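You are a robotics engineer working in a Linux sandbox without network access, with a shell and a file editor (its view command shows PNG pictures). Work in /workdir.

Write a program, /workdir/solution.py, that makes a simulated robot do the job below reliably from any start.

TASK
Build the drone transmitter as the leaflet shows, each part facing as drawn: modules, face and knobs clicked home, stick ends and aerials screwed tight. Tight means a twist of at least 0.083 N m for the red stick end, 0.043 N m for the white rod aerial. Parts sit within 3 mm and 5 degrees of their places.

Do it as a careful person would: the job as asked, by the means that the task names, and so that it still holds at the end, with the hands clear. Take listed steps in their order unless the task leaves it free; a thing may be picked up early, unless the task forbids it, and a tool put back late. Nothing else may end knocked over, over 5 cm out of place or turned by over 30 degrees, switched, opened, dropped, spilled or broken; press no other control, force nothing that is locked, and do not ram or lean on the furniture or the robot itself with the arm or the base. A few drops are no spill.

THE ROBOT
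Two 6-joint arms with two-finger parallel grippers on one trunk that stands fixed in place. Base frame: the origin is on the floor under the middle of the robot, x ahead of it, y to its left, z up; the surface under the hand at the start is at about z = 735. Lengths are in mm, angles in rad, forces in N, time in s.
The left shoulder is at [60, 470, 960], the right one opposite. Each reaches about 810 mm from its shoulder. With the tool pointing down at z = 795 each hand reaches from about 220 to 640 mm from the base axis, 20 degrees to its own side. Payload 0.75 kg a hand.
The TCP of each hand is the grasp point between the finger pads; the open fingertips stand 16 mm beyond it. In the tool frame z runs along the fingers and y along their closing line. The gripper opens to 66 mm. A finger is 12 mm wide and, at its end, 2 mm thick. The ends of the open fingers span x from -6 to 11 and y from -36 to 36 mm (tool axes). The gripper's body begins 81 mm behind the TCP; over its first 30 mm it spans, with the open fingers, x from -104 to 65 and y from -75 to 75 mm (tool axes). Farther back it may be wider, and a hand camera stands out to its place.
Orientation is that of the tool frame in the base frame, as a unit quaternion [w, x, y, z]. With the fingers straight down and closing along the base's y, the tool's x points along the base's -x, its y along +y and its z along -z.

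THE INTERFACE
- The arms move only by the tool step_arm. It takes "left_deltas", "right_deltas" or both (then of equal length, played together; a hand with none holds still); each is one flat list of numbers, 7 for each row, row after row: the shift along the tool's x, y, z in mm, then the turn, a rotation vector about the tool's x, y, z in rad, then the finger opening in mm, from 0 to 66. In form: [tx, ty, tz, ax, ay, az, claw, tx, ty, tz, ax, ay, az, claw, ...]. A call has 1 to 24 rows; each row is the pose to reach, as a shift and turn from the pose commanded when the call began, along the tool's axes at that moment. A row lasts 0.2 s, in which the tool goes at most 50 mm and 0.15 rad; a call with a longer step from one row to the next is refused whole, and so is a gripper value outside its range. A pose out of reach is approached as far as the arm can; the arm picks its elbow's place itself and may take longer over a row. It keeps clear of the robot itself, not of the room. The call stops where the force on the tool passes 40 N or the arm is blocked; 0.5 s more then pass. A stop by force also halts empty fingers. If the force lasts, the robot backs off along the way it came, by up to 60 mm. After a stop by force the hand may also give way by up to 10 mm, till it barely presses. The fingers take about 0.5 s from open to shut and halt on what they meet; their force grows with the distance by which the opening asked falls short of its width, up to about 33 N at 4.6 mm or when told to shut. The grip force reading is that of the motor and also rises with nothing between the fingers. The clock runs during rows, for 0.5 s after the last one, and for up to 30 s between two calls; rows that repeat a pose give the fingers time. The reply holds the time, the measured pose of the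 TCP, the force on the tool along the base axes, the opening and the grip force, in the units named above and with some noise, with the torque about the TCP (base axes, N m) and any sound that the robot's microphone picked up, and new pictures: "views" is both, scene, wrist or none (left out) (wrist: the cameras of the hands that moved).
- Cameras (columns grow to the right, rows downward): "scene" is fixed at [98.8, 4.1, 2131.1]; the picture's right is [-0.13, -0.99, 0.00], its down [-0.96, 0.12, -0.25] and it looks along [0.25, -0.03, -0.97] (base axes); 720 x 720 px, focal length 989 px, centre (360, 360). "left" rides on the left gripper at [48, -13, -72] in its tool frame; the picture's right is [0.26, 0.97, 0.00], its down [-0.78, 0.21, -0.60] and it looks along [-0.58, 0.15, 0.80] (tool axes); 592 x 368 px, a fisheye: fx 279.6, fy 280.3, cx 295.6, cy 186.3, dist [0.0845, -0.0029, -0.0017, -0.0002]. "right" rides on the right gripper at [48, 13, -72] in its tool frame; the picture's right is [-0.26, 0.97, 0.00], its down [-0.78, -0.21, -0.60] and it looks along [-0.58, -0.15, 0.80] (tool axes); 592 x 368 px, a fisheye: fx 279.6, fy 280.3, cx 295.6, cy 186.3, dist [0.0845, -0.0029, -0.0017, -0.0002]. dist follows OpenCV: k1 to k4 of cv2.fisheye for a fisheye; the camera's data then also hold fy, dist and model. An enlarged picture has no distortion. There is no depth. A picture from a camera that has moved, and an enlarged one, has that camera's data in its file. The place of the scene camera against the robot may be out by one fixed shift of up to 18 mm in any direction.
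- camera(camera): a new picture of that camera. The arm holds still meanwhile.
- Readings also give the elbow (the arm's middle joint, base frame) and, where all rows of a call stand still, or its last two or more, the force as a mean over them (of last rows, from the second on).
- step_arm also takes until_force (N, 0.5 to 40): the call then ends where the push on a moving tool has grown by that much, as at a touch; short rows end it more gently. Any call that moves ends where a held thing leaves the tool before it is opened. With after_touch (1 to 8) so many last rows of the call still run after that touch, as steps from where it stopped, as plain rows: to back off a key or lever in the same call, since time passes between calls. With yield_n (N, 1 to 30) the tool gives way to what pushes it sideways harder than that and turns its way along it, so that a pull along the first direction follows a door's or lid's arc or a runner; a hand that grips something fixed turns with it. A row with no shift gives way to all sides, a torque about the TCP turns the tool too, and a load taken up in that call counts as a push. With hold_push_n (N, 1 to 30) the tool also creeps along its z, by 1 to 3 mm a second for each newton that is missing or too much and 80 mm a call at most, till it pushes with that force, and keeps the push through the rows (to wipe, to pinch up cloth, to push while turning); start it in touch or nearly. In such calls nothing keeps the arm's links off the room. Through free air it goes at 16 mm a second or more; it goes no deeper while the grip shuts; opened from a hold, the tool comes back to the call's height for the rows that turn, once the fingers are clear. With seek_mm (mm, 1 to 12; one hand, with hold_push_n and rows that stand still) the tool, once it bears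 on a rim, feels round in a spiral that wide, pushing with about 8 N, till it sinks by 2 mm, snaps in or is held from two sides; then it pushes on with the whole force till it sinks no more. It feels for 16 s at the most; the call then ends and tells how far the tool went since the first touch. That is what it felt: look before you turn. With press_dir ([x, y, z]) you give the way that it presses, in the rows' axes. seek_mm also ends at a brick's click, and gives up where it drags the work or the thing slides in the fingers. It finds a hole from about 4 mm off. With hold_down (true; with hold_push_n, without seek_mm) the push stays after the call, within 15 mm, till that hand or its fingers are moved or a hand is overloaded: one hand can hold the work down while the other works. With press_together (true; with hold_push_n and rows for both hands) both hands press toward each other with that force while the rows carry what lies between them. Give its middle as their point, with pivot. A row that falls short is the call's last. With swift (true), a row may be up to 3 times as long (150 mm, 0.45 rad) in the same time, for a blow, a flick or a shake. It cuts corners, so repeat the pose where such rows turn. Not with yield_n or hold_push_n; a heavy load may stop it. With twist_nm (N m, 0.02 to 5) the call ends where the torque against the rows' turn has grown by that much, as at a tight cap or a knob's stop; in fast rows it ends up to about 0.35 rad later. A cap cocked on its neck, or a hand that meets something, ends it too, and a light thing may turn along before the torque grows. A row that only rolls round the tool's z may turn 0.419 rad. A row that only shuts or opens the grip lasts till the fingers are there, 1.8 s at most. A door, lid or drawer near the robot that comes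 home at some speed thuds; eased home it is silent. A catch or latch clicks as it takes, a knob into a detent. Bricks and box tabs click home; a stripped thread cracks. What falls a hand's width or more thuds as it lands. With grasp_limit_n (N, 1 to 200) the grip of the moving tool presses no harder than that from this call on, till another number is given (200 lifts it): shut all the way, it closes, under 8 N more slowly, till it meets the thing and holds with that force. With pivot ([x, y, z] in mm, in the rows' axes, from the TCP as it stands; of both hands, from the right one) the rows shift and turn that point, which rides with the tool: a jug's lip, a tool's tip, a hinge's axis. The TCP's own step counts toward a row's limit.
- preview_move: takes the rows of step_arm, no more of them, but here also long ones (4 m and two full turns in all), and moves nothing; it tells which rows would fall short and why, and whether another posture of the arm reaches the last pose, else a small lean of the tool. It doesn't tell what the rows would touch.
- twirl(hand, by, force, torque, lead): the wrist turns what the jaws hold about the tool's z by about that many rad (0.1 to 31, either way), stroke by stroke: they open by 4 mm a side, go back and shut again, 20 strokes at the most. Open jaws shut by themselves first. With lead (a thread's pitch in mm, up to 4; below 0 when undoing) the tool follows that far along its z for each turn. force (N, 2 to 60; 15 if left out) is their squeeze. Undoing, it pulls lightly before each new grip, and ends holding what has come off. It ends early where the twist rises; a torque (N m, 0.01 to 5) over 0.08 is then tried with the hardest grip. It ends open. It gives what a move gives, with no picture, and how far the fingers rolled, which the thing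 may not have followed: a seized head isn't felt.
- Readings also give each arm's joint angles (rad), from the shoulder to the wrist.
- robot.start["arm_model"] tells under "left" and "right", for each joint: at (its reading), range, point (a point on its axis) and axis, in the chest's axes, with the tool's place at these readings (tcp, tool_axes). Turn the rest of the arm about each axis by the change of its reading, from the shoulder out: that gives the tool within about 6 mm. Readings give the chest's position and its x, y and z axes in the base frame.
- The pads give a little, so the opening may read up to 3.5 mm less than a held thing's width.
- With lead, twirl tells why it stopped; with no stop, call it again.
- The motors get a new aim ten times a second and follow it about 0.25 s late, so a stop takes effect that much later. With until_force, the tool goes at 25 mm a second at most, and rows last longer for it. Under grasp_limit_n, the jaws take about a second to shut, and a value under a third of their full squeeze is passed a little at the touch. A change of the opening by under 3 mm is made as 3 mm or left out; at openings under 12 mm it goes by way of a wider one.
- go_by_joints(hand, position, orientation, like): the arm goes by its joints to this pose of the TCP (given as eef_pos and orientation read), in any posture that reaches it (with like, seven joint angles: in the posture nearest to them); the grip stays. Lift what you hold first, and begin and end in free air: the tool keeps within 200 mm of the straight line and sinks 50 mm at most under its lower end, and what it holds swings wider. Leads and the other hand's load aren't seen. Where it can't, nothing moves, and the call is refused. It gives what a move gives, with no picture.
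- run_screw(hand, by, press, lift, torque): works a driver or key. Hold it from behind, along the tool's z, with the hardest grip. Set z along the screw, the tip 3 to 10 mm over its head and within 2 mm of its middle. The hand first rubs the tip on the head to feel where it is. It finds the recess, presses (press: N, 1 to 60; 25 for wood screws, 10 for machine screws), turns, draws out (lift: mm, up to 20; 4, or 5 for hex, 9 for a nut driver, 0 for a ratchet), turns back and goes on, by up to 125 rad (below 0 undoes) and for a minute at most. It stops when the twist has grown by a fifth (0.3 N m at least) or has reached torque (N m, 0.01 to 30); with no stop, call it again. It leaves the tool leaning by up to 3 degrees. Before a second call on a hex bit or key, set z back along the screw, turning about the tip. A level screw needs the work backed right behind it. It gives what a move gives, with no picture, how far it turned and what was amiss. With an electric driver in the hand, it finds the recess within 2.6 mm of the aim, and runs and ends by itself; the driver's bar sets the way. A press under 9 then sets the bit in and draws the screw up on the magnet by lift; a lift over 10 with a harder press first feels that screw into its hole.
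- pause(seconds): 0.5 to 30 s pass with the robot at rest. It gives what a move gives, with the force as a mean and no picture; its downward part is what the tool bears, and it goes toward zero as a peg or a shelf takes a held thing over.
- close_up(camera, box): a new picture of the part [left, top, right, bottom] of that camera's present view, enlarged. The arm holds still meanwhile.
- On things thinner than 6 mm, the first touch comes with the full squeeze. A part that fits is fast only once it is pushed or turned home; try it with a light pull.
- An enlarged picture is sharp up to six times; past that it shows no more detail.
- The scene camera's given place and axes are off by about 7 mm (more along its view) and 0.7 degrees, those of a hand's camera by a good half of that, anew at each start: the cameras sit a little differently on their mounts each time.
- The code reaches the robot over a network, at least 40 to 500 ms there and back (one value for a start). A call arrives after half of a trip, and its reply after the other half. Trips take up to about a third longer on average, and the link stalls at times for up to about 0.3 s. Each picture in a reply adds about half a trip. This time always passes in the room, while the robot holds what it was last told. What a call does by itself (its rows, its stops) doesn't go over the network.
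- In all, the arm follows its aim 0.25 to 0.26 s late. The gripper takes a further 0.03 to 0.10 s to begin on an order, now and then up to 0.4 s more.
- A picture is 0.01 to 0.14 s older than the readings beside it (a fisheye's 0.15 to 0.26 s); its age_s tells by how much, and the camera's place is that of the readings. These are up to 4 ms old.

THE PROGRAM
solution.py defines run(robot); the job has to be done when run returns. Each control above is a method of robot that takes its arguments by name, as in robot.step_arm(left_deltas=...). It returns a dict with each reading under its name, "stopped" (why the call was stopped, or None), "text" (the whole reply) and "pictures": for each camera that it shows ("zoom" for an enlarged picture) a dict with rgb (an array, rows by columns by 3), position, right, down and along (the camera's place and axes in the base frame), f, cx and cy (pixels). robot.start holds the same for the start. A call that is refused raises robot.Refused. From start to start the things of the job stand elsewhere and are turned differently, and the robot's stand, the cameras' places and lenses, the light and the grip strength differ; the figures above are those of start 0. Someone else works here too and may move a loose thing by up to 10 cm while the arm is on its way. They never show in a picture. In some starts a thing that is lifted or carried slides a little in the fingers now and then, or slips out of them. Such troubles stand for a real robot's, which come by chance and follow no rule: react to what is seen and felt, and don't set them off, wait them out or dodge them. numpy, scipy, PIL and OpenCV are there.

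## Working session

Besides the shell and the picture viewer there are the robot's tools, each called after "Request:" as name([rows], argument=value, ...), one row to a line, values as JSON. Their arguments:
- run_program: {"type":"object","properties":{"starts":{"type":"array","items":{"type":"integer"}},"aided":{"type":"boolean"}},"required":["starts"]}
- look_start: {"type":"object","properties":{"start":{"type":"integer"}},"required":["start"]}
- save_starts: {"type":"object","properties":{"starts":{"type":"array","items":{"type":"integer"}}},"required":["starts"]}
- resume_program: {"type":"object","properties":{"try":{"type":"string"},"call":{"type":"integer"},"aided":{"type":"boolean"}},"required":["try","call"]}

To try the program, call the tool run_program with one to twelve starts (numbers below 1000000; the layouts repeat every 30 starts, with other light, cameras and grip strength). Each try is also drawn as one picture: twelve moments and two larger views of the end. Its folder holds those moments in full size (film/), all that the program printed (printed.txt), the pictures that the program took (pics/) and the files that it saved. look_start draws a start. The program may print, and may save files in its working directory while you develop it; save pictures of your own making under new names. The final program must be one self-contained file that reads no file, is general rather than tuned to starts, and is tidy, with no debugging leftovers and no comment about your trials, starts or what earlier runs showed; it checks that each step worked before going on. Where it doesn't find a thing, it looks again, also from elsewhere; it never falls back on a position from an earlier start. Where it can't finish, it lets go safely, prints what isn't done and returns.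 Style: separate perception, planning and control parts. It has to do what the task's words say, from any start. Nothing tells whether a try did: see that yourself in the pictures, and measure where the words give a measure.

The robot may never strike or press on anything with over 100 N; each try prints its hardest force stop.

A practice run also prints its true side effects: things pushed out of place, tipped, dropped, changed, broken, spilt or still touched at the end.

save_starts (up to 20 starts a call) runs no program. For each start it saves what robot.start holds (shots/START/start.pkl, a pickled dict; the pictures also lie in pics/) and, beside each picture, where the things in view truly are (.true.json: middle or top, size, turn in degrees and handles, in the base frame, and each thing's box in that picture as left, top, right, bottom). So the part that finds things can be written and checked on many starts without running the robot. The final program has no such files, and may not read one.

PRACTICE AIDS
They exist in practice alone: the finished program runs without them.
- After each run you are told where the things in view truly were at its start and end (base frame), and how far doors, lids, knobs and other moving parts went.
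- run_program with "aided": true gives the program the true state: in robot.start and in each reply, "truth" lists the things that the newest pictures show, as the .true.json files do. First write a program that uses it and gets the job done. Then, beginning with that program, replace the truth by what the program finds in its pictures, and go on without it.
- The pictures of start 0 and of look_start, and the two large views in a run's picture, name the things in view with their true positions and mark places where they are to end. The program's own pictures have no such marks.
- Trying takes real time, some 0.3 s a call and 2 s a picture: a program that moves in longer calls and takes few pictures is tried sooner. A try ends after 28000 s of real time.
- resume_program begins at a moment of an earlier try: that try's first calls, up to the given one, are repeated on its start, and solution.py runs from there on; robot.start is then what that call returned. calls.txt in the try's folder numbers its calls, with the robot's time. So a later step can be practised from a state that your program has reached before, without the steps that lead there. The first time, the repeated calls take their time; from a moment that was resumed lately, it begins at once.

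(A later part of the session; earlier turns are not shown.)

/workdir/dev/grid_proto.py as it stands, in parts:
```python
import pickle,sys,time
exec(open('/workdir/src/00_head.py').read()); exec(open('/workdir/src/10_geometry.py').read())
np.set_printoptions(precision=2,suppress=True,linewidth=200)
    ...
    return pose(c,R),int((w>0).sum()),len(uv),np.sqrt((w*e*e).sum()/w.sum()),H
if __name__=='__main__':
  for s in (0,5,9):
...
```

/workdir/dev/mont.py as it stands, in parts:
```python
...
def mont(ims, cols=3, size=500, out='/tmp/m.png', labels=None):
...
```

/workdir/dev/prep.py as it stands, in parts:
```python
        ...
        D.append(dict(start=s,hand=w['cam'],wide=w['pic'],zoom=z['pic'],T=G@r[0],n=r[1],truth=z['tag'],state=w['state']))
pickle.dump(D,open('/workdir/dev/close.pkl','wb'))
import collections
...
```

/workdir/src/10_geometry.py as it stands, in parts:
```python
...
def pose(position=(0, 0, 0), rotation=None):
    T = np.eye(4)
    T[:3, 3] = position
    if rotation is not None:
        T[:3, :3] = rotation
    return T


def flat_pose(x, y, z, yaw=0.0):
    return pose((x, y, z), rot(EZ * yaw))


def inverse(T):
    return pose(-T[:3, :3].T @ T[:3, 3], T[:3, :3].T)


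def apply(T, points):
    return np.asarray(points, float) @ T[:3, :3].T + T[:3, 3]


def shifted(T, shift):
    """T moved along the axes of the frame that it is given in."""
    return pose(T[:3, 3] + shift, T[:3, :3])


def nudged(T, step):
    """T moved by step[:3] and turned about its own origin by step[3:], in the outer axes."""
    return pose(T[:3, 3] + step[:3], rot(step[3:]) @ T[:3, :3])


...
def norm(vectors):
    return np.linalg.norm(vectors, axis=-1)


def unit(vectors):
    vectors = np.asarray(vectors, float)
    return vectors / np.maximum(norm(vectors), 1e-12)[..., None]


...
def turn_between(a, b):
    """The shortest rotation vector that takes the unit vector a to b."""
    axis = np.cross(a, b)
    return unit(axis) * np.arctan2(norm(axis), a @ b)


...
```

View /tmp/m.png

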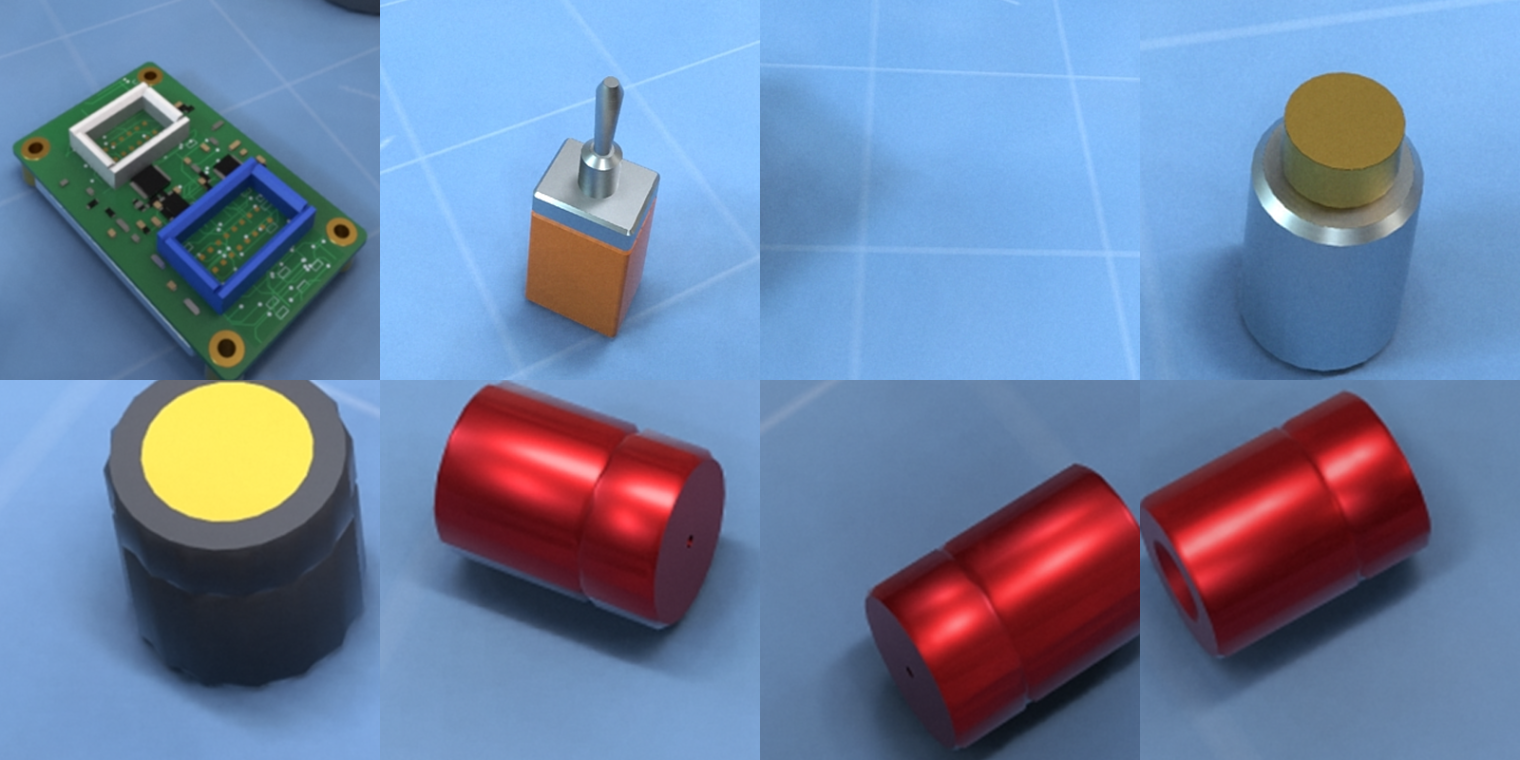

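```bash
cd /workdir && cat > src/20_mesh.py <<'EOF'

# =============================================================================
# Shapes
# =============================================================================

# Colour of each material's top face, under a light that makes the mat look as given.
COLOURS = {
    "mat": (105, 150, 205), "grey": (118, 120, 128), "cream": (235, 228, 205),
    "black": (40, 40, 44), "dark": (72, 73, 80), "red": (215, 70, 70),
    "ruby": (190, 25, 35), "teal": (60, 160, 170), "white": (235, 235, 235),
    "green": (45, 115, 65), "label": (45, 125, 95), "blue": (50, 85, 205),
    "lcd": (130, 160, 110), "orange": (225, 115, 50), "yellow": (245, 210, 60),
    "brass": (190, 150, 55), "steel": (185, 190, 198), "bore": (45, 10, 12),
    "open": (80, 110, 150), "finger": (35, 37, 42),
}
MATERIAL = {name: index for index, name in enumerate(COLOURS)}
ALBEDO = np.array(list(COLOURS.values()), np.float32)


class Mesh:
    """Flat quads with a material each, and the edges between them."""

    def __init__(self, quads, material, edges, sides, crease):
        self.quads, self.material = quads, material
        self.edges, self.sides, self.crease = edges, sides, crease
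        cross = np.cross(quads[:, 2] - quads[:, 0], quads[:, 3] - quads[:, 1])
        self.normals, self.areas = unit(cross), norm(cross) / 2
        corners = quads.reshape(-1, 3)
        self.low, self.high = corners.min(0), corners.max(0)

    def moved(self, T):
        return Mesh(apply(T, self.quads), self.material, apply(T, self.edges), self.sides, self.crease)

    def at(self, x=0.0, y=0.0, z=0.0):
        return self.moved(pose((x, y, z)))

    def surface(self, spacing):
        """Points all over the quads, at most spacing apart."""
        points = []
        for a, b, c, d in self.quads:
            u = np.linspace(0, 1, 2 + int(max(norm(b - a), norm(c - d)) / spacing))[:, None, None]
            v = np.linspace(0, 1, 2 + int(max(norm(d - a), norm(c - b)) / spacing))[None, :, None]
            points.append(((a + u * (b - a)) * (1 - v) + (d + u * (c - d)) * v).reshape(-1, 3))
        points = np.concatenate(points)
        return points[np.unique(np.round(points / (0.6 * spacing)), axis=0, return_index=True)[1]]


def join(*meshes):
    first = np.cumsum([0] + [len(m.quads) for m in meshes])
    return Mesh(np.concatenate([m.quads for m in meshes]), np.concatenate([m.material for m in meshes]),
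                np.concatenate([m.edges for m in meshes]),
                np.concatenate([m.sides + n for m, n in zip(meshes, first)]),
                np.concatenate([m.crease for m in meshes]))


def loft(rings, materials, bottom=None, top=None):
    """A skin through rings of points (anticlockwise, outside first), with optional caps."""
    rings = np.asarray(rings, float)
    count, n = rings.shape[:2]
    i, j = np.arange(n), np.roll(np.arange(n), -1)
    quads = [np.stack([a[i], a[j], b[j], b[i]], 1) for a, b in zip(rings, rings[1:])]
    names = [name for name in materials for _ in i]
    bands = [band * n + i for band in range(count - 1)]
    ends = []
    for name, ring, band in ((bottom, rings[0][::-1], 0), (top, rings[-1], -1)):
        if name is None:
            ends.append(bands[band] if bands else np.zeros(n, int))
            continue
        ends.append(np.full(n, len(names)))
        k = np.arange(n // 2 - 1)
        quads.append(np.stack([ring[k], ring[k + 1], ring[n - 2 - k], ring[n - 1 - k]], 1))
        names += [name] * len(k)
    faces = [ends[0]] + bands + [ends[1]]
    edges = [np.stack([ring[i], ring[j]], 1) for ring in rings]
    sides = [np.stack(pair, 1) for pair in zip(faces, faces[1:])]
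    edges += [np.stack([a[j], b[j]], 1) for a, b in zip(rings, rings[1:])]
    sides += [np.stack([band[i], band[j]], 1) for band in bands]
    mesh = Mesh(np.concatenate(quads), np.array([MATERIAL[name] for name in names]),
                np.concatenate(edges), np.concatenate(sides), None)
    a, b = mesh.sides.T
    mesh.crease = ((a == b) | (mesh.material[a] != mesh.material[b])
                   | ((mesh.normals[a] * mesh.normals[b]).sum(1) < np.cos(35 * DEG)))
    return mesh


def outline(half_x, half_y, radius, z, steps):
    """A rectangle with corners rounded in so many steps; sharp with none."""
    points = []
    for quarter, (sx, sy) in enumerate(((1, 1), (-1, 1), (-1, -1), (1, -1))):
        if steps == 0:
            points.append((sx * half_x, sy * half_y, z))
            continue
        for angle in (quarter + np.linspace(0, 1, steps + 1)) * np.pi / 2:
            points.append((sx * (half_x - radius) + radius * np.cos(angle),
                           sy * (half_y - radius) + radius * np.sin(angle), z))
    return points


def bands_of(profile, material):
    """Each step of a profile may name the material that is used from the band before it on."""
    names = []
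    for step in profile[1:]:
        material = step[2] if len(step) > 2 else material
        names.append(material)
    return names


def prism(half_x, half_y, profile, material, radius=0.0, steps=0, bottom=None, top=None):
    """A (rounded) rectangle swept along a profile of (outward offset, z)."""
    rings = [outline(half_x + o, half_y + o, max(radius + o, 0.2), z, steps) for o, z, *_ in profile]
    return loft(rings, bands_of(profile, material), bottom, top)


def lathe(profile, material, bottom=None, top=None, facets=24):
    """A round body from a profile of (radius, z)."""
    angles = np.arange(facets) * 2 * np.pi / facets
    rings = [np.c_[r * np.cos(angles), r * np.sin(angles), np.full(facets, z)] for r, z, *_ in profile]
    return loft(rings, bands_of(profile, material), bottom, top)


def box(half_x, half_y, z0, z1, material, radius=0.0, steps=0):
    return prism(half_x, half_y, [(0, z0), (0, z1)], material, radius, steps, material, material)


def patch(half_x, half_y, z, material):
    return prism(half_x, half_y, [(0, z + 0.03)], material, top=material)


def disc(radius, z, material, facets=24):
    return lathe([(radius, z + 0.03)], material, top=material, facets=facets)


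def pair(mesh, x, y):
    return join(mesh.at(-x, y), mesh.at(x, y))

EOF
cat > dev/shapes_t.py <<'EOF'
def pocket(half_x, half_y, floor, rim, wall, chamfer, material):
    profile = [(wall, floor), (wall, rim), (chamfer, rim), (0, rim - chamfer), (0, floor)]
    return prism(half_x, half_y, profile, material)


def base_mesh():
    floor, rim, wall, chamfer, tab, ring, lug = ~3.0, ~10.0, ~3.0, ~1.5, ~22.0, ~10.0, ~18.0
    top, thick, outer, inner = ~16.0, ~2.5, ~11.0, ~8.6
    return join(
        prism(85, 70, [(0, 0), (0, top), (-thick, top), (-thick, floor)], "grey", ~20.0, 5, "grey", "grey"),
        pair(pocket(~22.5, ~20.5, floor, rim, wall, chamfer, "grey"), ~52.0, ~7.5),
        pair(pocket(~9.5, ~7.5, floor, rim, wall, chamfer, "grey"), ~56.0, ~50.0),
        pocket(~29.5, ~15.5, floor, rim, wall, chamfer, "grey").at(0, ~-48.0),
        patch(~6.0, ~14.0, floor, "red").at(~23.5, ~-48.0),
        pair(lathe([(outer, floor), (outer, ring), (~9.5, ring), (inner, ~9.0), (inner, floor)], "grey"), ~56.0, ~-44.0),
        *[pair(lathe([(pr, floor), (pr, pz), (pt, ph)], "grey", top="grey", facets=10), px, y)
          for pr, pz, pt, ph, px in [(~1.5, ~13.0, ~0.6, ~15.0, ~18.5)] for y in (~46.5, ~-19.5)],
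        pair(box(~11.0, ~10.5, 0, lug, "grey", ~4.0, 3), ~39.5, ~80.5),
        *[pair(lathe([(r, lug), (r, ~25.5), (~1.7, ~28.0)], "brass", top="brass", facets=16), ~39.5, ~80.0) for r in [~3.0]],
        pair(box(~6.0, ~1.3, floor, tab, "grey"), ~32.0, ~66.0),
        pair(box(~6.0, ~1.3, floor, tab, "grey"), ~41.0, ~-66.0),
        pair(box(~1.3, ~6.0, floor, tab, "grey"), ~81.0, ~-24.5))


def face_mesh():
    top, ring, outer, inner, shaft = ~14.0, ~15.0, ~21.5, ~19.0, ~3.2
    return join(
        box(85, 70, 0, top, "cream", ~20.0, 5),
        pair(lathe([(outer, top), (outer, ring), (inner, ring), (inner, top + 0.03)], "dark", top="open", facets=32), ~52.0, ~7.5),
        pair(disc(~4.6, top, "open", 16), ~56.0, ~50.0),
        patch(~17.0, ~11.0, top, "open").at(0, ~-5.0),
        box(~7.5, ~12.0, top, ~33.0, "dark", ~3.0, 2).at(0, ~23.0),
        pair(lathe([(shaft, top), (shaft, ~20.0), (~1.5, ~22.0)], "steel", top="steel", facets=16), ~27.0, ~51.5),
        *[patch(w, l, top, "dark").at(p * k, y) for w, l, p, y in [(~0.7, ~6.0, ~4.0, ~-54.0)] for k in range(-4, 5)])


def battery_mesh():
    top, cut = ~24.0, ~19.0
    return join(
        box(~28.9, ~14.9, 0, top - 0.1, "teal", ~3.0, 3),
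        box((29 - cut) / 2, ~15.0, 0, top, "red", ~3.0, 3).at((29 + cut) / 2),
        patch(~20.0, ~10.5, top, "white").at(~-5.0))


def board_mesh():
    under, top, rim, wall, chamfer, post = ~7.0, ~9.0, ~16.0, ~3.0, ~1.5, ~3.5
    foot = join(lathe([(post, 0), (post, under)], "brass", bottom="brass", facets=12),
                lathe([(~3.4, top + 0.03), (~1.8, top + 0.03)], "brass", top="bore", facets=12))
    return join(
        box(~23.0, ~38.0, under, top, "green", ~2.0, 2),
        *[pair(foot, x, s * y) for x, y in [(~18.5, ~33.0)] for s in (-1, 1)],
        pocket(~13.0, ~6.5, top, rim, wall, chamfer, "blue").at(0, ~-18.0),
        pocket(~9.5, ~5.5, top, rim, wall, chamfer, "white").at(0, ~20.0))


def display_mesh():
    under, top = ~7.0, ~19.0
    return join(
        box(~12.5, ~6.0, 0, under, "black"), box(~19.0, ~13.0, under, top, "blue"),
        patch(~16.5, ~8.0, top, "lcd").at(0, ~3.0), patch(~16.5, ~2.5, top, "white").at(0, ~-9.0))


def radio_mesh():
    under, top = ~7.0, ~17.0
    return join(
        box(~9.0, ~5.0, 0, under, "black"), box(~15.0, ~10.0, under, top, "steel"),
        lathe([(r, top) for r in [~2.7]] + [(~2.7, ~17.6)], "brass", top="brass", facets=16))


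def motor_mesh():
    r, top, head = ~8.0, ~20.0, ~5.5
    return join(
        lathe([(r, 0), (r, ~19.0), (~7.0, top)], "steel", "steel", "steel"),
        lathe([(head, ~21.0), (head, ~26.0)], "brass", "brass", "brass"))


def toggle_mesh():
    top, bush, neck = ~28.0, ~3.0, ~35.0
    return join(
        prism(~9.0, ~7.0, [(0, 0), (0, ~24.0), (0, top, "steel")], "orange", bottom="orange", top="steel"),
        lathe([(bush, top), (bush, ~34.0), (~1.4, neck), (~2.1, ~49.0), (~1.0, ~52.0)], "steel", top="steel", facets=16))


def stick_mesh():
    top, ring, rim, inner, nut, stud, half = ~28.0, ~18.0, ~32.0, ~14.0, ~44.0, ~2.0, ~20.0
    screw = disc(~1.8, top, "steel", 10)
    upright = pose((0, -half, ~15.0), rot(EX * np.pi / 2))
    return join(
        box(~22.0, half, 0, top, "black", ~2.0, 2),
        patch(~11.0, ~7.0, 0, "label").moved(upright),
        *[pair(screw, x, s * y) for x, y in [(~18.0, ~16.0)] for s in (-1, 1)],
        lathe([(ring, top), (ring, ~30.5), (~16.5, rim), (inner, rim), (~10.0, ~35.5, "black"), (4, ~38.0)],
              "steel", top="black", facets=32),
        lathe([(r, z) for r in [~3.8] for z in (38, nut)], "steel", top="steel", facets=12),
        lathe([(stud, nut), (stud, ~52.0), (~0.9, ~54.0)], "steel", top="steel", facets=12))


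def knob_mesh():
    r, top = ~9.0, ~14.8
    return join(lathe([(r, 0), (r, top)], "black", "black", "dark"), disc(~6.5, top, "yellow"),
                disc(3.5, 0, "bore", 12).moved(pose(rotation=rot(EX * np.pi))))


def cap_mesh():
    r, groove, top, c = ~6.5, ~12.0, ~18.0, ~0.4
    profile = [(~3.2, 0), (r - c, 0), (r, c), (r, groove - 0.3), (r - 0.3, groove), (r, groove + 0.3), (r, top - c), (r - c, top)]
    return lathe(profile, "ruby", "bore", "ruby")


def aerial_mesh():
    r, collar = ~7.0, ~12.0
    profile = [(r, 0), (r, collar), (~7.0, collar + 0.1, "white"), (~6.8, 60), (~5.6, ~90.0), (~3.0, ~96.0)]
    return lathe(profile, "brass", "brass", "white")


def holder_mesh():
    return box(~45.0, ~20.0, 0, ~10.0, "steel", ~4.0, 3)
EOF
cat > src/30_view.py <<'EOF'

# =============================================================================
# Perception: pictures, and the camera's true place from the grid of the mat
# =============================================================================

TABLE_Z = 735.0
GRID_PITCH = 50.0


class View:
    """An undistorted picture. T is the camera's pose, first as read, then as located."""

    def __init__(self, picture):
        self.rgb = picture["rgb"]
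        self.f = float(picture["f"])
        self.centre = np.array([picture["cx"], picture["cy"]], float) - 0.5
        u, _, vt = np.linalg.svd(np.array([picture["right"], picture["down"], picture["along"]], float).T)
        self.read = pose(picture["position"], u @ vt)
        self.T = self.read
        self.size = np.array(self.rgb.shape[1::-1])
        self.hand = None  # mesh of the fingers, in the camera's frame
        self.tone = np.log(cv2.GaussianBlur(self.rgb.astype(np.float32), (0, 0), 0.8) + 25)

    def local(self, points):
        return (np.asarray(points, float) - self.T[:3, 3]) @ self.T[:3, :3]

    def pixels(self, local):
        return self.f * local[..., :2] / np.maximum(local[..., 2:], 1.0) + self.centre

    def project(self, points):
        return self.pixels(self.local(points))

    def rays(self, pixels):
        return np.c_[(pixels - self.centre) / self.f, np.ones(len(pixels))]

    def on_plane(self, pixels, z=TABLE_Z):
        rays = self.rays(pixels) @ self.T[:3, :3].T
        return self.T[:3, 3] + rays * ((z - self.T[2, 3]) / np.minimum(rays[:, 2], -1e-3))[:, None]

    def inside(self, pixels, margin=0):
        return ((pixels >= margin) & (pixels <= self.size - 1 - margin)).all(-1)


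def sample(image, pixels):
    """Bilinear values of an image at pixels of shape (n, m, 2)."""
    return cv2.remap(image, pixels.astype(np.float32), None, cv2.INTER_LINEAR, borderMode=cv2.BORDER_REPLICATE)


def cast(quads, rays):
    """Depth and index of the first quad (camera frame) that each ray meets; inf and -1 for none."""
    depth, index = np.full(len(rays), np.inf), np.full(len(rays), -1)
    normals = np.cross(quads[:, 2] - quads[:, 0], quads[:, 3] - quads[:, 1])
    offsets = (normals * quads[:, 0]).sum(1)
    if len(rays) == 0:
        return depth, index
    flat = quads[..., :2] / np.maximum(quads[..., 2:], 1e-3)
    low, high = flat.min(1), flat.max(1)
    facing = (offsets < 0) & (quads[..., 2].max(1) > 0)
    order = np.argsort(rays[:, 1])
    for part in np.array_split(order, 1 + len(rays) // 400):
        r = rays[part].astype(np.float32)
        near = np.flatnonzero(facing & (low <= r[:, :2].max(0)).all(1) & (high >= r[:, :2].min(0)).all(1))
        if len(near) == 0:
            continue
        corners = quads[near].transpose(1, 0, 2)
        walls = np.cross(corners, np.roll(corners, -1, 0)).astype(np.float32)
        hit = r @ walls[0].T <= 0
        for wall in walls[1:]:
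            hit &= r @ wall.T <= 0
        i, j = np.nonzero(hit)
        i, j = part[i], near[j]
        along = offsets[j] / np.minimum((normals[j] * rays[i]).sum(1), -1e-9)
        far_first = np.argsort(-along)
        depth[i[far_first]], index[i[far_first]] = along[far_first], j[far_first]
    return depth, index

EOF
cat > src/40_fit.py <<'EOF'

# =============================================================================
# Perception: fitting a shape to the edges in a picture
# =============================================================================

def shaded(material, normals):
    """The tone that faces of these materials and directions are expected to have."""
    return np.log(ALBEDO[material] * (0.55 + 0.45 * np.clip(normals[:, 2:], -0.3, 1)) + 25)


class Outline:
    """Points on the edges of a mesh that a view shows, and the steps in colour found across them."""

    def __init__(self, view, mesh, T, others=(), count=500):
        self.view = view
        to_camera = inverse(view.T) @ T
        eye = inverse(to_camera)[:3, 3]
        front = ((eye - mesh.quads[:, 0]) * mesh.normals).sum(1) > 0
        a, b = front[mesh.sides.T]
        chosen = np.flatnonzero((mesh.crease & (a | b)) | (a != b))
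        ends = apply(to_camera, mesh.edges[chosen])
        seen = view.pixels(ends)
        keep = (ends[..., 2].min(1) > 15) & (seen.max(1) > 0).all(1) & (seen.min(1) < view.size).all(1)
        chosen, lengths = chosen[keep], np.minimum(norm(seen[keep, 1] - seen[keep, 0]), 600)
        total = np.r_[0, np.cumsum(lengths)]
        spacing = max(total[-1] / (2 * count), 3.0)
        marks = np.arange(spacing / 2, total[-1], spacing)
        k = np.searchsorted(total, marks) - 1
        self.edge, self.fraction = chosen[k], (marks - total[k]) / lengths[k]
        self.points, self.tangents = self.on_mesh(mesh)
        pixels, normals, local = self.project(T)

        quads = np.concatenate([apply(to_camera, mesh.quads)]
                               + [view.local(other.quads) for other in others])
        tones = np.concatenate([shaded(mesh.material, mesh.normals @ T[:3, :3].T)]
                               + [shaded(other.material, other.normals) for other in others]
                               + [shaded([MATERIAL["mat"]], EZ[None])])
        both = np.concatenate([pixels - normals, pixels + normals])
        depth, face = (x.reshape(2, -1) for x in cast(quads, view.rays(both)))
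        own = (face >= 0) & (face < len(mesh.quads))
        slack = 0.6 + 4 * local[:, 2] / view.f
        keep = (view.inside(pixels, 4) & (depth.min(0) > local[:, 2] - slack)
                & (own & (depth < local[:, 2] + 3 * slack)).any(0) & (face[0] != face[1]))
        if view.hand is not None:
            wide = np.concatenate([pixels - 5 * normals, pixels + 5 * normals])
            keep &= np.isinf(cast(view.hand.quads, view.rays(wide))[0]).reshape(2, -1).all(0)
        self.contrast = (tones[face[1]] - tones[face[0]])[keep]
        self.edge, self.fraction = self.edge[keep], self.fraction[keep]
        self.points, self.tangents = self.points[keep], self.tangents[keep]
        self.spacing = spacing

    def on_mesh(self, mesh):
        start, end = mesh.edges[self.edge, 0], mesh.edges[self.edge, 1]
        return start + (end - start) * self.fraction[:, None], unit(end - start)

    def project(self, T):
        to_camera = inverse(self.view.T) @ T
        local = apply(to_camera, self.points)
        pixels = self.view.pixels(local)
        along = unit(self.view.pixels(local + 0.05 * self.tangents @ to_camera[:3, :3].T) - pixels)
        return pixels, np.c_[-along[:, 1], along[:, 0]], local

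    def search(self, T, reach):
        """Finds the steps in colour within reach pixels across each point, and how well they suit it."""
        self.origin, self.normals, _ = self.project(T)
        stride = max(1.0, reach / 14)
        steps = np.arange(-np.ceil(reach / stride) - 2, np.ceil(reach / stride) + 2.1) * stride
        line = self.origin[:, None] + steps[None, :, None] * self.normals[:, None]
        along = np.c_[self.normals[:, 1], -self.normals[:, 0]][:, None]
        profile = sum(sample(self.view.tone, line + side * along) for side in (-1.6, 0, 1.6)) / 3
        change = profile[:, 2:] - profile[:, :-2]
        size = norm(change)
        expected = norm(self.contrast)[:, None]
        agree = (change * self.contrast[:, None]).sum(2) / np.maximum(size * expected, 1e-6)
        trust = np.clip(expected / 0.4, 0, 0.85)
        suit = size ** 2 / (size ** 2 + 0.08 ** 2) * (1 - trust + trust * np.clip(agree + 0.3, 0, 1))
        before, middle, after = size[:, :-2], size[:, 1:-1], size[:, 2:]
        peak = (middle > before) & (middle >= after)
        vertex = 0.5 * (before - after) / np.minimum(before - 2 * middle + after, -1e-9)
        self.offsets = steps[2:-2] + stride * np.where(peak, vertex, 0)
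        self.suit = suit[:, 1:-1] * peak

    def match(self, T, spread):
        """Each point's distance to the steps near it (pixels), its weight, and its slope by a nudge of T."""
        view = self.view
        world = apply(T, self.points)
        local = view.local(world)
        gap = self.offsets - ((view.pixels(local) - self.origin) * self.normals).sum(1)[:, None]
        weights = self.suit * np.exp(-0.5 * (gap / spread) ** 2)
        total = weights.sum(1)
        error = (weights * gap).sum(1) / np.maximum(total, 1e-9)
        pull = np.c_[self.normals, -(self.normals * local[:, :2]).sum(1) / local[:, 2]] * (view.f / local[:, 2:])
        pull = pull @ view.T[:3, :3].T
        self.support = weights.max(1)
        return error, self.support * total / (total + 0.05), np.c_[pull, np.cross(world - T[:3, 3], pull)]

EOF
cat > dev/shapefit.py <<'EOF'
import sys,re,pickle,time,json
for f in ('00_head','10_geometry','20_mesh','30_view','40_fit'): exec(open(f'/workdir/src/{f}.py').read())
sys.path.insert(0,'/workdir/dev'); from mont import mont
np.set_printoptions(precision=2,suppress=True,linewidth=200)
SRC=open('/workdir/dev/shapes_t.py').read()
def get(name):
    m=re.search(r'def %s_mesh\(\):.*?(?=\n\n\n|\Z)'%name,SRC,re.S); body=m.group(0)
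    vals=np.array([float(x) for x in re.findall(r'~(-?[\d.]*\d)',body)]); k=iter(range(999))
    code=re.sub(r'~(-?[\d.]*\d)',lambda m:'P[%d]'%next(k),body).replace('_mesh()','_mesh(P)')
    exec(SRC[:SRC.index('def base_mesh')],globals()); exec(code,globals())
    return globals()[name+'_mesh'],vals,body
def put(name,vals):
    global SRC
    _,_,body=get(name); k=iter(vals)
    new=re.sub(r'~(-?[\d.]*\d)',lambda m:'~%.2f'%next(k),body); SRC=SRC.replace(body,new); open('/workdir/dev/shapes_t.py','w').write(SRC); return new
TN=dict(base='base',face='face',battery='battery',board='board',display='display',radio='radio',motor='motor',toggle='toggle',stick='stick unit',knob='knob',cap='stick end',aerial='aerial')
def truth_pose(name,t):
    c=np.array(t['centre']); T=flat_pose(c[0],c[1],735,t['yaw']*DEG)
    if name=='base': T=T@pose((0,-10.5,0))
    if name=='aerial': T[2,3]=745
    if name=='cap': T=T@pose((0,0,6.5),rot(EY*np.pi/2))@pose((0,0,-9))
    return T
def draw(v,mesh,T,o=None,size=400,pad=0.1):
    o=o or Outline(v,mesh,T,count=1500)
    px=o.project(T)[0]; lo,hi=px.min(0),px.max(0); c=(lo+hi)/2; r=(hi-lo).max()*(0.5+pad); s=size/2/r
    im=cv2.warpAffine(v.rgb,np.array([[s,0,size/2-s*c[0]],[0,s,size/2-s*c[1]]]),(size,size),flags=cv2.INTER_CUBIC)
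    im=(255*(im/255.)**0.8).astype(np.uint8)
    for p in (px-c)*s+size/2: cv2.circle(im,(int(p[0]*16),int(p[1]*16)),12,(255,0,255),-1,cv2.LINE_AA,4)
    return im
def align(v,mesh,T,mm=30):
    # exhaustive image shift on oriented edges, then turn the camera to suit
    o=Outline(v,mesh,T,count=200); px,n,loc=o.project(T); R=int(mm*v.f/loc[:,2].mean()); k=max(1,R//40)
    t=cv2.GaussianBlur(v.tone,(0,0),k*0.8); gx=cv2.Sobel(t,-1,1,0)*k/4; gy=cv2.Sobel(t,-1,0,1)*k/4
    d=np.arange(-R,R+1,k); S=0
    for p,nn,c in zip(px,n,o.contrast):
        ix=np.clip(int(p[0])+d,0,v.size[0]-1); iy=np.clip(int(p[1])+d,0,v.size[1]-1)
        X,Y=gx[np.ix_(iy,ix)],gy[np.ix_(iy,ix)]; g=X*nn[0]+Y*nn[1]; h=Y*nn[0]-X*nn[1]; m=norm(g)
        S=S+(m/(m+norm(h)*2+0.1))*(0.6+0.4*(g@unit(c))/(m+1e-6))
    j,i=np.unravel_index(S.argmax(),S.shape); c=px.mean(0)
    a,b=unit(v.rays(np.array([c,c+[d[i],d[j]]]))); v.T=v.T@pose(rotation=rot(turn_between(b,a)))
def views_of(name,mesh):
    D=pickle.load(open('/workdir/dev/close.pkl','rb')); groups={}
    for d in D:
        if TN[name] in d['truth']['name'] and not(name=='stick'):
            v=View(d['zoom']); v.T=d['T']; v.scene=False
            groups.setdefault(d['start'],[truth_pose(name,d['truth']),[]])[1].append(v)
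    G=[]
    for T,vs in groups.values():
        sh=[]
        for v in vs:
            T0=v.T; align(v,mesh,T,9); p=v.project(T[None,:3,3]); v.T=T0; sh.append(v.on_plane(p,T[2,3])[0]-T[:3,3])
        G.append([shifted(T,np.median(sh,0)),vs])
    for s in (2,3,10,11):
        for e in pickle.load(open(f'/workdir/runs/004_start{s}/log.pkl','rb')):
            if e['kind']=='pic' and TN[name] in e['tag']['name']:
                v=View(e['pic']); v.scene=True; T=truth_pose(name,e['tag']); align(v,mesh,T); G.append([T,[v]])
    return G
def bundle(name,G,fn,P,free=True,sched=(1.2,0.8,0.6,0.4,0.3,0.25,0.2,0.2,0.15,0.15),prior=1.0):
    P=P.copy(); P0=P.copy(); n=len(P)
    for it,mm in enumerate(sched):
        mesh=fn(P); fr=free and it>=2
        dm=[fn(P+np.eye(n)[i]*0.01) for i in range(n)] if fr else []
        N=n+6*len(G); H=np.zeros((N,N)); b=np.zeros(N); H[:n,:n]=np.eye(n)/prior**2; b[:n]=(P0-P)/prior**2; sup=[]
        for gi,g in enumerate(G):
            T,vs=g; idx=np.r_[np.arange(n),n+6*gi+np.arange(6)]
            H[idx[n:],idx[n:]]+=1/np.array([5,5,0.3 if not vs[0].scene else 3,.01,.01,.05])**2
            for v in vs:
                o=Outline(v,mesh,T,count=700)
                if len(o.points)<10: sup.append(0); continue
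                pm=v.f/v.local(T[:3,3])[2]; sp=max(mm*pm,0.9)
                o.search(T,3*sp); e,w,J=o.match(T,sp); sup.append(o.support.mean())
                if it>=4 and sup[-1]<0.22: continue
                Jp=np.zeros((len(e),n))
                for i,m in enumerate(dm): Jp[:,i]=(((o.on_mesh(m)[0]-o.points)/0.01@T[:3,:3].T)*J[:,:3]).sum(1)
                J=np.c_[Jp,J]; w=w/(0.2*pm)**2*0.3
                H[np.ix_(idx,idx)]+=(J.T*w)@J; b[idx]+=(J.T*w)@e
        x=np.linalg.solve(H,b); P+=x[:n]
        for gi,g in enumerate(G): g[0]=nudged(g[0],x[n+6*gi:n+6*gi+6])
    return P,np.array(sup),np.sqrt(np.diag(np.linalg.inv(H)))[:n]
if __name__=='__main__':
    ims=[]; size=int(sys.argv[1])
    for name in sys.argv[2:]:
        fn,P,_=get(name); G=views_of(name,fn(P))
        Q,sup,sd=bundle(name,G,fn,P); print(name,'support',sup); print(put(name,Q)); 
        pickle.dump(G,open(f'/workdir/dev/G_{name}.pkl','wb'))
        allv=[(g[0],v) for g in G for v in g[1]]; hand=[i for i in np.argsort(-sup) if not allv[i][1].scene]; sc=[i for i in np.argsort(-sup) if allv[i][1].scene]
        for i in (hand[:1]+sc)[:2]: ims.append(draw(allv[i][1],fn(Q),allv[i][0],size=size))
    mont(ims,min(len(ims),max(2,1600//size)),size)
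EOF
cp dev/shapes_t.py dev/shapes_t0.py; time python3 dev/shapefit.py 750 base face
```

```text
base support [0.67 0.68 0.62 0.65 0.67 0.59 0.72 0.52 0.08 0.75]
def base_mesh():
    floor, rim, wall, chamfer, tab, ring, lug = ~4.54, ~12.21, ~3.20, ~1.47, ~23.63, ~11.66, ~17.77
    top, thick, outer, inner = ~18.20, ~3.05, ~11.48, ~8.38
    return join(
        prism(85, 70, [(0, 0), (0, top), (-thick, top), (-thick, floor)], "grey", ~22.11, 5, "grey", "grey"),
        pair(pocket(~22.37, ~20.34, floor, rim, wall, chamfer, "grey"), ~52.09, ~7.97),
        pair(pocket(~9.32, ~7.32, floor, rim, wall, chamfer, "grey"), ~56.05, ~50.94),
        pocket(~29.35, ~15.33, floor, rim, wall, chamfer, "grey").at(0, ~-47.07),
        patch(~5.63, ~14.09, floor, "red").at(~23.17, ~-47.07),
        pair(lathe([(outer, floor), (outer, ring), (~9.02, ring), (inner, ~10.71), (inner, floor)], "grey"), ~56.02, ~-43.16),
        *[pair(lathe([(pr, floor), (pr, pz), (pt, ph)], "grey", top="grey", facets=10), px, y)
          for pr, pz, pt, ph, px in [(~1.59, ~13.54, ~0.11, ~16.90, ~18.53)] for y in (~47.03, ~-19.09)],
        pair(box(~11.11, ~9.91, 0, lug, "grey", ~3.50, 3), ~39.87, ~81.08),
        *[pair(lathe([(r, lug), (r, ~24.99), (~1.32, ~26.87)], "brass", top="brass", facets=16), ~40.04, ~80.93) for r in [~2.70]],
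        pair(box(~6.22, ~1.31, floor, tab, "grey"), ~31.88, ~65.48),
        pair(box(~4.64, ~1.51, floor, tab, "grey"), ~41.49, ~-65.33),
        pair(box(~1.64, ~6.09, floor, tab, "grey"), ~80.53, ~-23.95))
face support [0.32 0.76 0.62 0.66 0.66 0.65 0.65 0.57 0.55 0.36 0.69]
def face_mesh():
    top, ring, outer, inner, shaft = ~18.89, ~18.96, ~21.38, ~18.86, ~2.94
    return join(
        box(85, 70, 0, top, "cream", ~21.95, 5),
        pair(lathe([(outer, top), (outer, ring), (inner, ring), (inner, top + 0.03)], "dark", top="open", facets=32), ~51.98, ~7.95),
        pair(disc(~4.42, top, "open", 16), ~55.94, ~50.95),
        patch(~16.66, ~10.65, top, "open").at(0, ~-4.04),
        box(~7.69, ~12.70, top, ~35.54, "dark", ~2.40, 2).at(0, ~23.89),
        pair(lathe([(shaft, top), (shaft, ~24.78), (~1.33, ~26.74)], "steel", top="steel", facets=16), ~26.99, ~51.93),
        *[patch(w, l, top, "dark").at(p * k, y) for w, l, p, y in [(~0.68, ~5.93, ~4.00, ~-53.08)] for k in range(-4, 5)])
real	0m7.047s
user	0m9.996s
sys	0m0.400s
```

View /tmp/m.png

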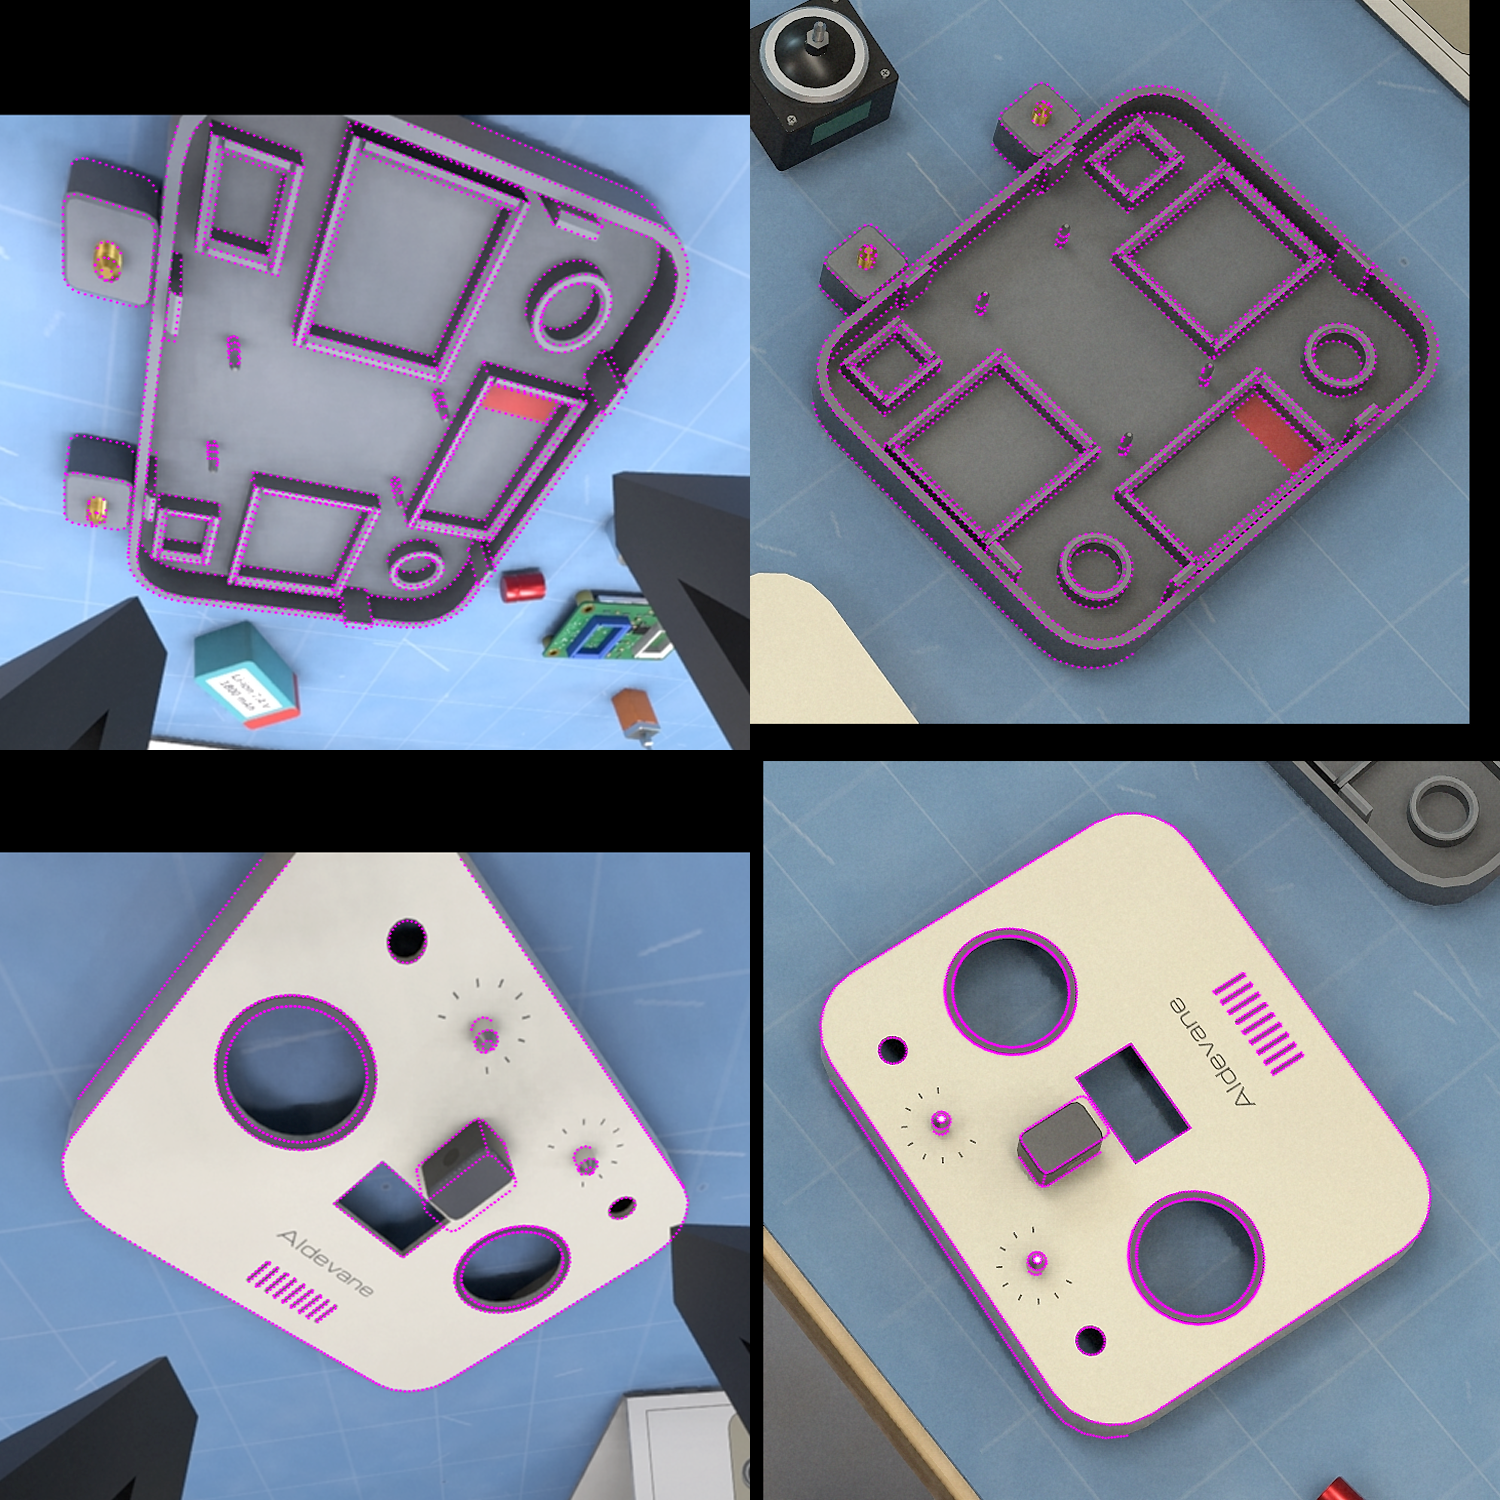

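```bash
cd /workdir && export OPENBLAS_NUM_THREADS=1 && python3 - <<'EOF'
s=open('dev/shapes_t.py').read()
s=s.replace('box(~7.69, ~12.70, top, ~35.54, "dark", ~2.40, 2).at(0, ~23.89)','box(~7.0, ~11.0, top, ~33.0, "dark", ~3.0, 2).at(0, ~25.0)').replace('box(~4.64, ~1.51, floor, tab, "grey"), ~41.49','box(~6.0, ~1.51, floor, tab, "grey"), ~40.0').replace('~13.54, ~0.11, ~16.90','~16.0, ~0.6, ~18.0').replace('~24.99), (~1.32, ~26.87','~25.99), (~1.32, ~28.0').replace('~4.54, ~12.21','~4.0, ~12.0')
open('dev/shapes_t.py','w').write(s)
EOF
python3 dev/shapefit.py 300 base face | grep -E "floor, rim, wall, chamfer, tab|top, thick|pr, pz|tab, |lug|dark\", ~|ring, outer|shaft, top"; python3 dev/shapefit.py 270 battery board display radio motor toggle stick knob cap aerial | grep -v -E "^def|return join\($"
```

```text
    floor, rim, wall, chamfer, tab, ring, lug = ~4.85, ~12.56, ~3.26, ~1.51, ~24.34, ~12.20, ~17.53
    top, thick, outer, inner = ~18.46, ~3.06, ~11.49, ~8.31
        *[pair(lathe([(pr, floor), (pr, pz), (pt, ph)], "grey", top="grey", facets=10), px, y)
          for pr, pz, pt, ph, px in [(~1.58, ~15.97, ~0.68, ~18.59, ~18.52)] for y in (~46.97, ~-19.12)],
        pair(box(~11.12, ~10.01, 0, lug, "grey", ~3.26, 3), ~40.05, ~81.08),
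        *[pair(lathe([(r, lug), (r, ~24.79), (~1.33, ~26.57)], "brass", top="brass", facets=16), ~40.03, ~81.03) for r in [~2.77]],
        pair(box(~6.12, ~1.54, floor, tab, "grey"), ~32.03, ~65.20),
        pair(box(~6.58, ~1.59, floor, tab, "grey"), ~39.58, ~-65.30),
        pair(box(~1.76, ~6.00, floor, tab, "grey"), ~80.55, ~-24.00))
    top, ring, outer, inner, shaft = ~18.95, ~19.01, ~21.38, ~18.86, ~2.94
        box(~7.75, ~11.79, top, ~32.67, "dark", ~2.76, 2).at(0, ~24.94),
        pair(lathe([(shaft, top), (shaft, ~24.91), (~1.32, ~26.86)], "steel", top="steel", facets=16), ~26.98, ~51.93),
battery support [0.64 0.69 0.34 0.39 0.25 0.25 0.53 0.72 0.73 0.63 0.76]
    top, cut = ~23.53, ~18.45
        box(~29.03, ~14.94, 0, top - 0.1, "teal", ~3.04, 3),
        box((29 - cut) / 2, ~14.98, 0, top, "red", ~3.00, 3).at((29 + cut) / 2),
        patch(~20.14, ~10.18, top, "white").at(~-4.91))
board support [0.42 0.64 0.56 0.58 0.53 0.58 0.5  0.4  0.03 0.77]
    under, top, rim, wall, chamfer, post = ~8.39, ~9.82, ~15.89, ~2.77, ~1.23, ~3.62
    foot = join(lathe([(post, 0), (post, under)], "brass", bottom="brass", facets=12),
                lathe([(~3.62, top + 0.03), (~1.68, top + 0.03)], "brass", top="bore", facets=12))
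        box(~22.75, ~38.06, under, top, "green", ~1.87, 2),
        *[pair(foot, x, s * y) for x, y in [(~18.46, ~33.03)] for s in (-1, 1)],
        pocket(~12.20, ~7.18, top, rim, wall, chamfer, "blue").at(0, ~-17.96),
        pocket(~9.13, ~6.12, top, rim, wall, chamfer, "white").at(0, ~19.09))
display support [0.49 0.4  0.42 0.07 0.2  0.4  0.43 0.61 0.64 0.39 0.45 0.4  0.19 0.42 0.68 0.26 0.55 0.71]
    under, top = ~6.22, ~18.55
        box(~12.59, ~5.87, 0, under, "black"), box(~18.90, ~12.80, under, top, "blue"),
        patch(~16.55, ~7.61, top, "lcd").at(0, ~3.42), patch(~16.64, ~2.93, top, "white").at(0, ~-8.54))
radio support [0.32 0.34 0.2  0.19 0.4  0.52 0.51 0.71 0.75 0.55 0.64]
    under, top = ~6.36, ~16.76
        box(~9.14, ~5.53, 0, under, "black"), box(~14.82, ~9.79, under, top, "steel"),
        lathe([(r, top) for r in [~2.13]] + [(~3.02, ~17.72)], "brass", top="brass", facets=16))
motor support [0.52 0.56 0.32 0.17 0.61 0.21 0.13 0.6  0.18 0.5  0.48 0.16 0.23 0.56 0.04 0.68 0.59 0.6  0.63 0.62 0.64 0.64]
    r, top, head = ~8.02, ~20.10, ~5.52
        lathe([(r, 0), (r, ~18.91), (~7.03, top)], "steel", "steel", "steel"),
        lathe([(head, ~20.59), (head, ~26.00)], "brass", "brass", "brass"))
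toggle support [0.24 0.33 0.39 0.69 0.44 0.53 0.41 0.27 0.34 0.64 0.24 0.44 0.35 0.69 0.17 0.34 0.29 0.61 0.59 0.66 0.65]
    top, bush, neck = ~28.42, ~3.20, ~36.91
        prism(~8.73, ~6.87, [(0, 0), (0, ~24.60), (0, top, "steel")], "orange", bottom="orange", top="steel"),
        lathe([(bush, top), (bush, ~35.76), (~1.24, neck), (~2.15, ~49.85), (~1.20, ~52.37)], "steel", top="steel", facets=16))
stick support [0.71 0.73 0.33 0.66 0.09 0.73 0.84 0.84]
    top, ring, rim, inner, nut, stud, half = ~28.56, ~18.05, ~33.55, ~13.33, ~43.45, ~1.93, ~19.70
    screw = disc(~1.56, top, "steel", 10)
    upright = pose((0, -half, ~16.59), rot(EX * np.pi / 2))
        box(~21.65, half, 0, top, "black", ~1.23, 2),
        patch(~11.07, ~6.15, 0, "label").moved(upright),
        *[pair(screw, x, s * y) for x, y in [(~18.03, ~15.86)] for s in (-1, 1)],
        lathe([(ring, top), (ring, ~31.92), (~16.52, rim), (inner, rim), (~10.34, ~36.08, "black"), (4, ~38.00)],
              "steel", top="black", facets=32),
        lathe([(r, z) for r in [~3.77] for z in (38, nut)], "steel", top="steel", facets=12),
        lathe([(stud, nut), (stud, ~51.21), (~0.32, ~53.65)], "steel", top="steel", facets=12))
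knob support [0.27 0.65 0.5  0.53 0.26 0.27 0.3  0.55 0.1  0.65 0.72 0.18 0.53 0.71 0.1  0.83 0.06 0.79]
    r, top = ~8.64, ~15.22
    return join(lathe([(r, 0), (r, top)], "black", "black", "dark"), disc(~6.24, top, "yellow"),
                disc(3.5, 0, "bore", 12).moved(pose(rotation=rot(EX * np.pi))))
cap support [0.21 0.48 0.15 0.19 0.23 0.21 0.53 0.43 0.48 0.41 0.6  0.53 0.37 0.25 0.31 0.61 0.64 0.46 0.49 0.62 0.53 0.52]
    r, groove, top, c = ~6.08, ~12.10, ~18.04, ~0.03
    profile = [(~3.69, 0), (r - c, 0), (r, c), (r, groove - 0.3), (r - 0.3, groove), (r, groove + 0.3), (r, top - c), (r - c, top)]
    return lathe(profile, "ruby", "bore", "ruby")
aerial support [0.74 0.35 0.2  0.52 0.47 0.48 0.63 0.72 0.54 0.53 0.74 0.14 0.57 0.32 0.81 0.44 0.63 0.9 ]
    r, collar = ~6.94, ~13.16
    profile = [(r, 0), (r, collar), (~6.89, collar + 0.1, "white"), (~6.96, 60), (~5.60, ~90.95), (~3.02, ~95.21)]
    return lathe(profile, "brass", "brass", "white")
```

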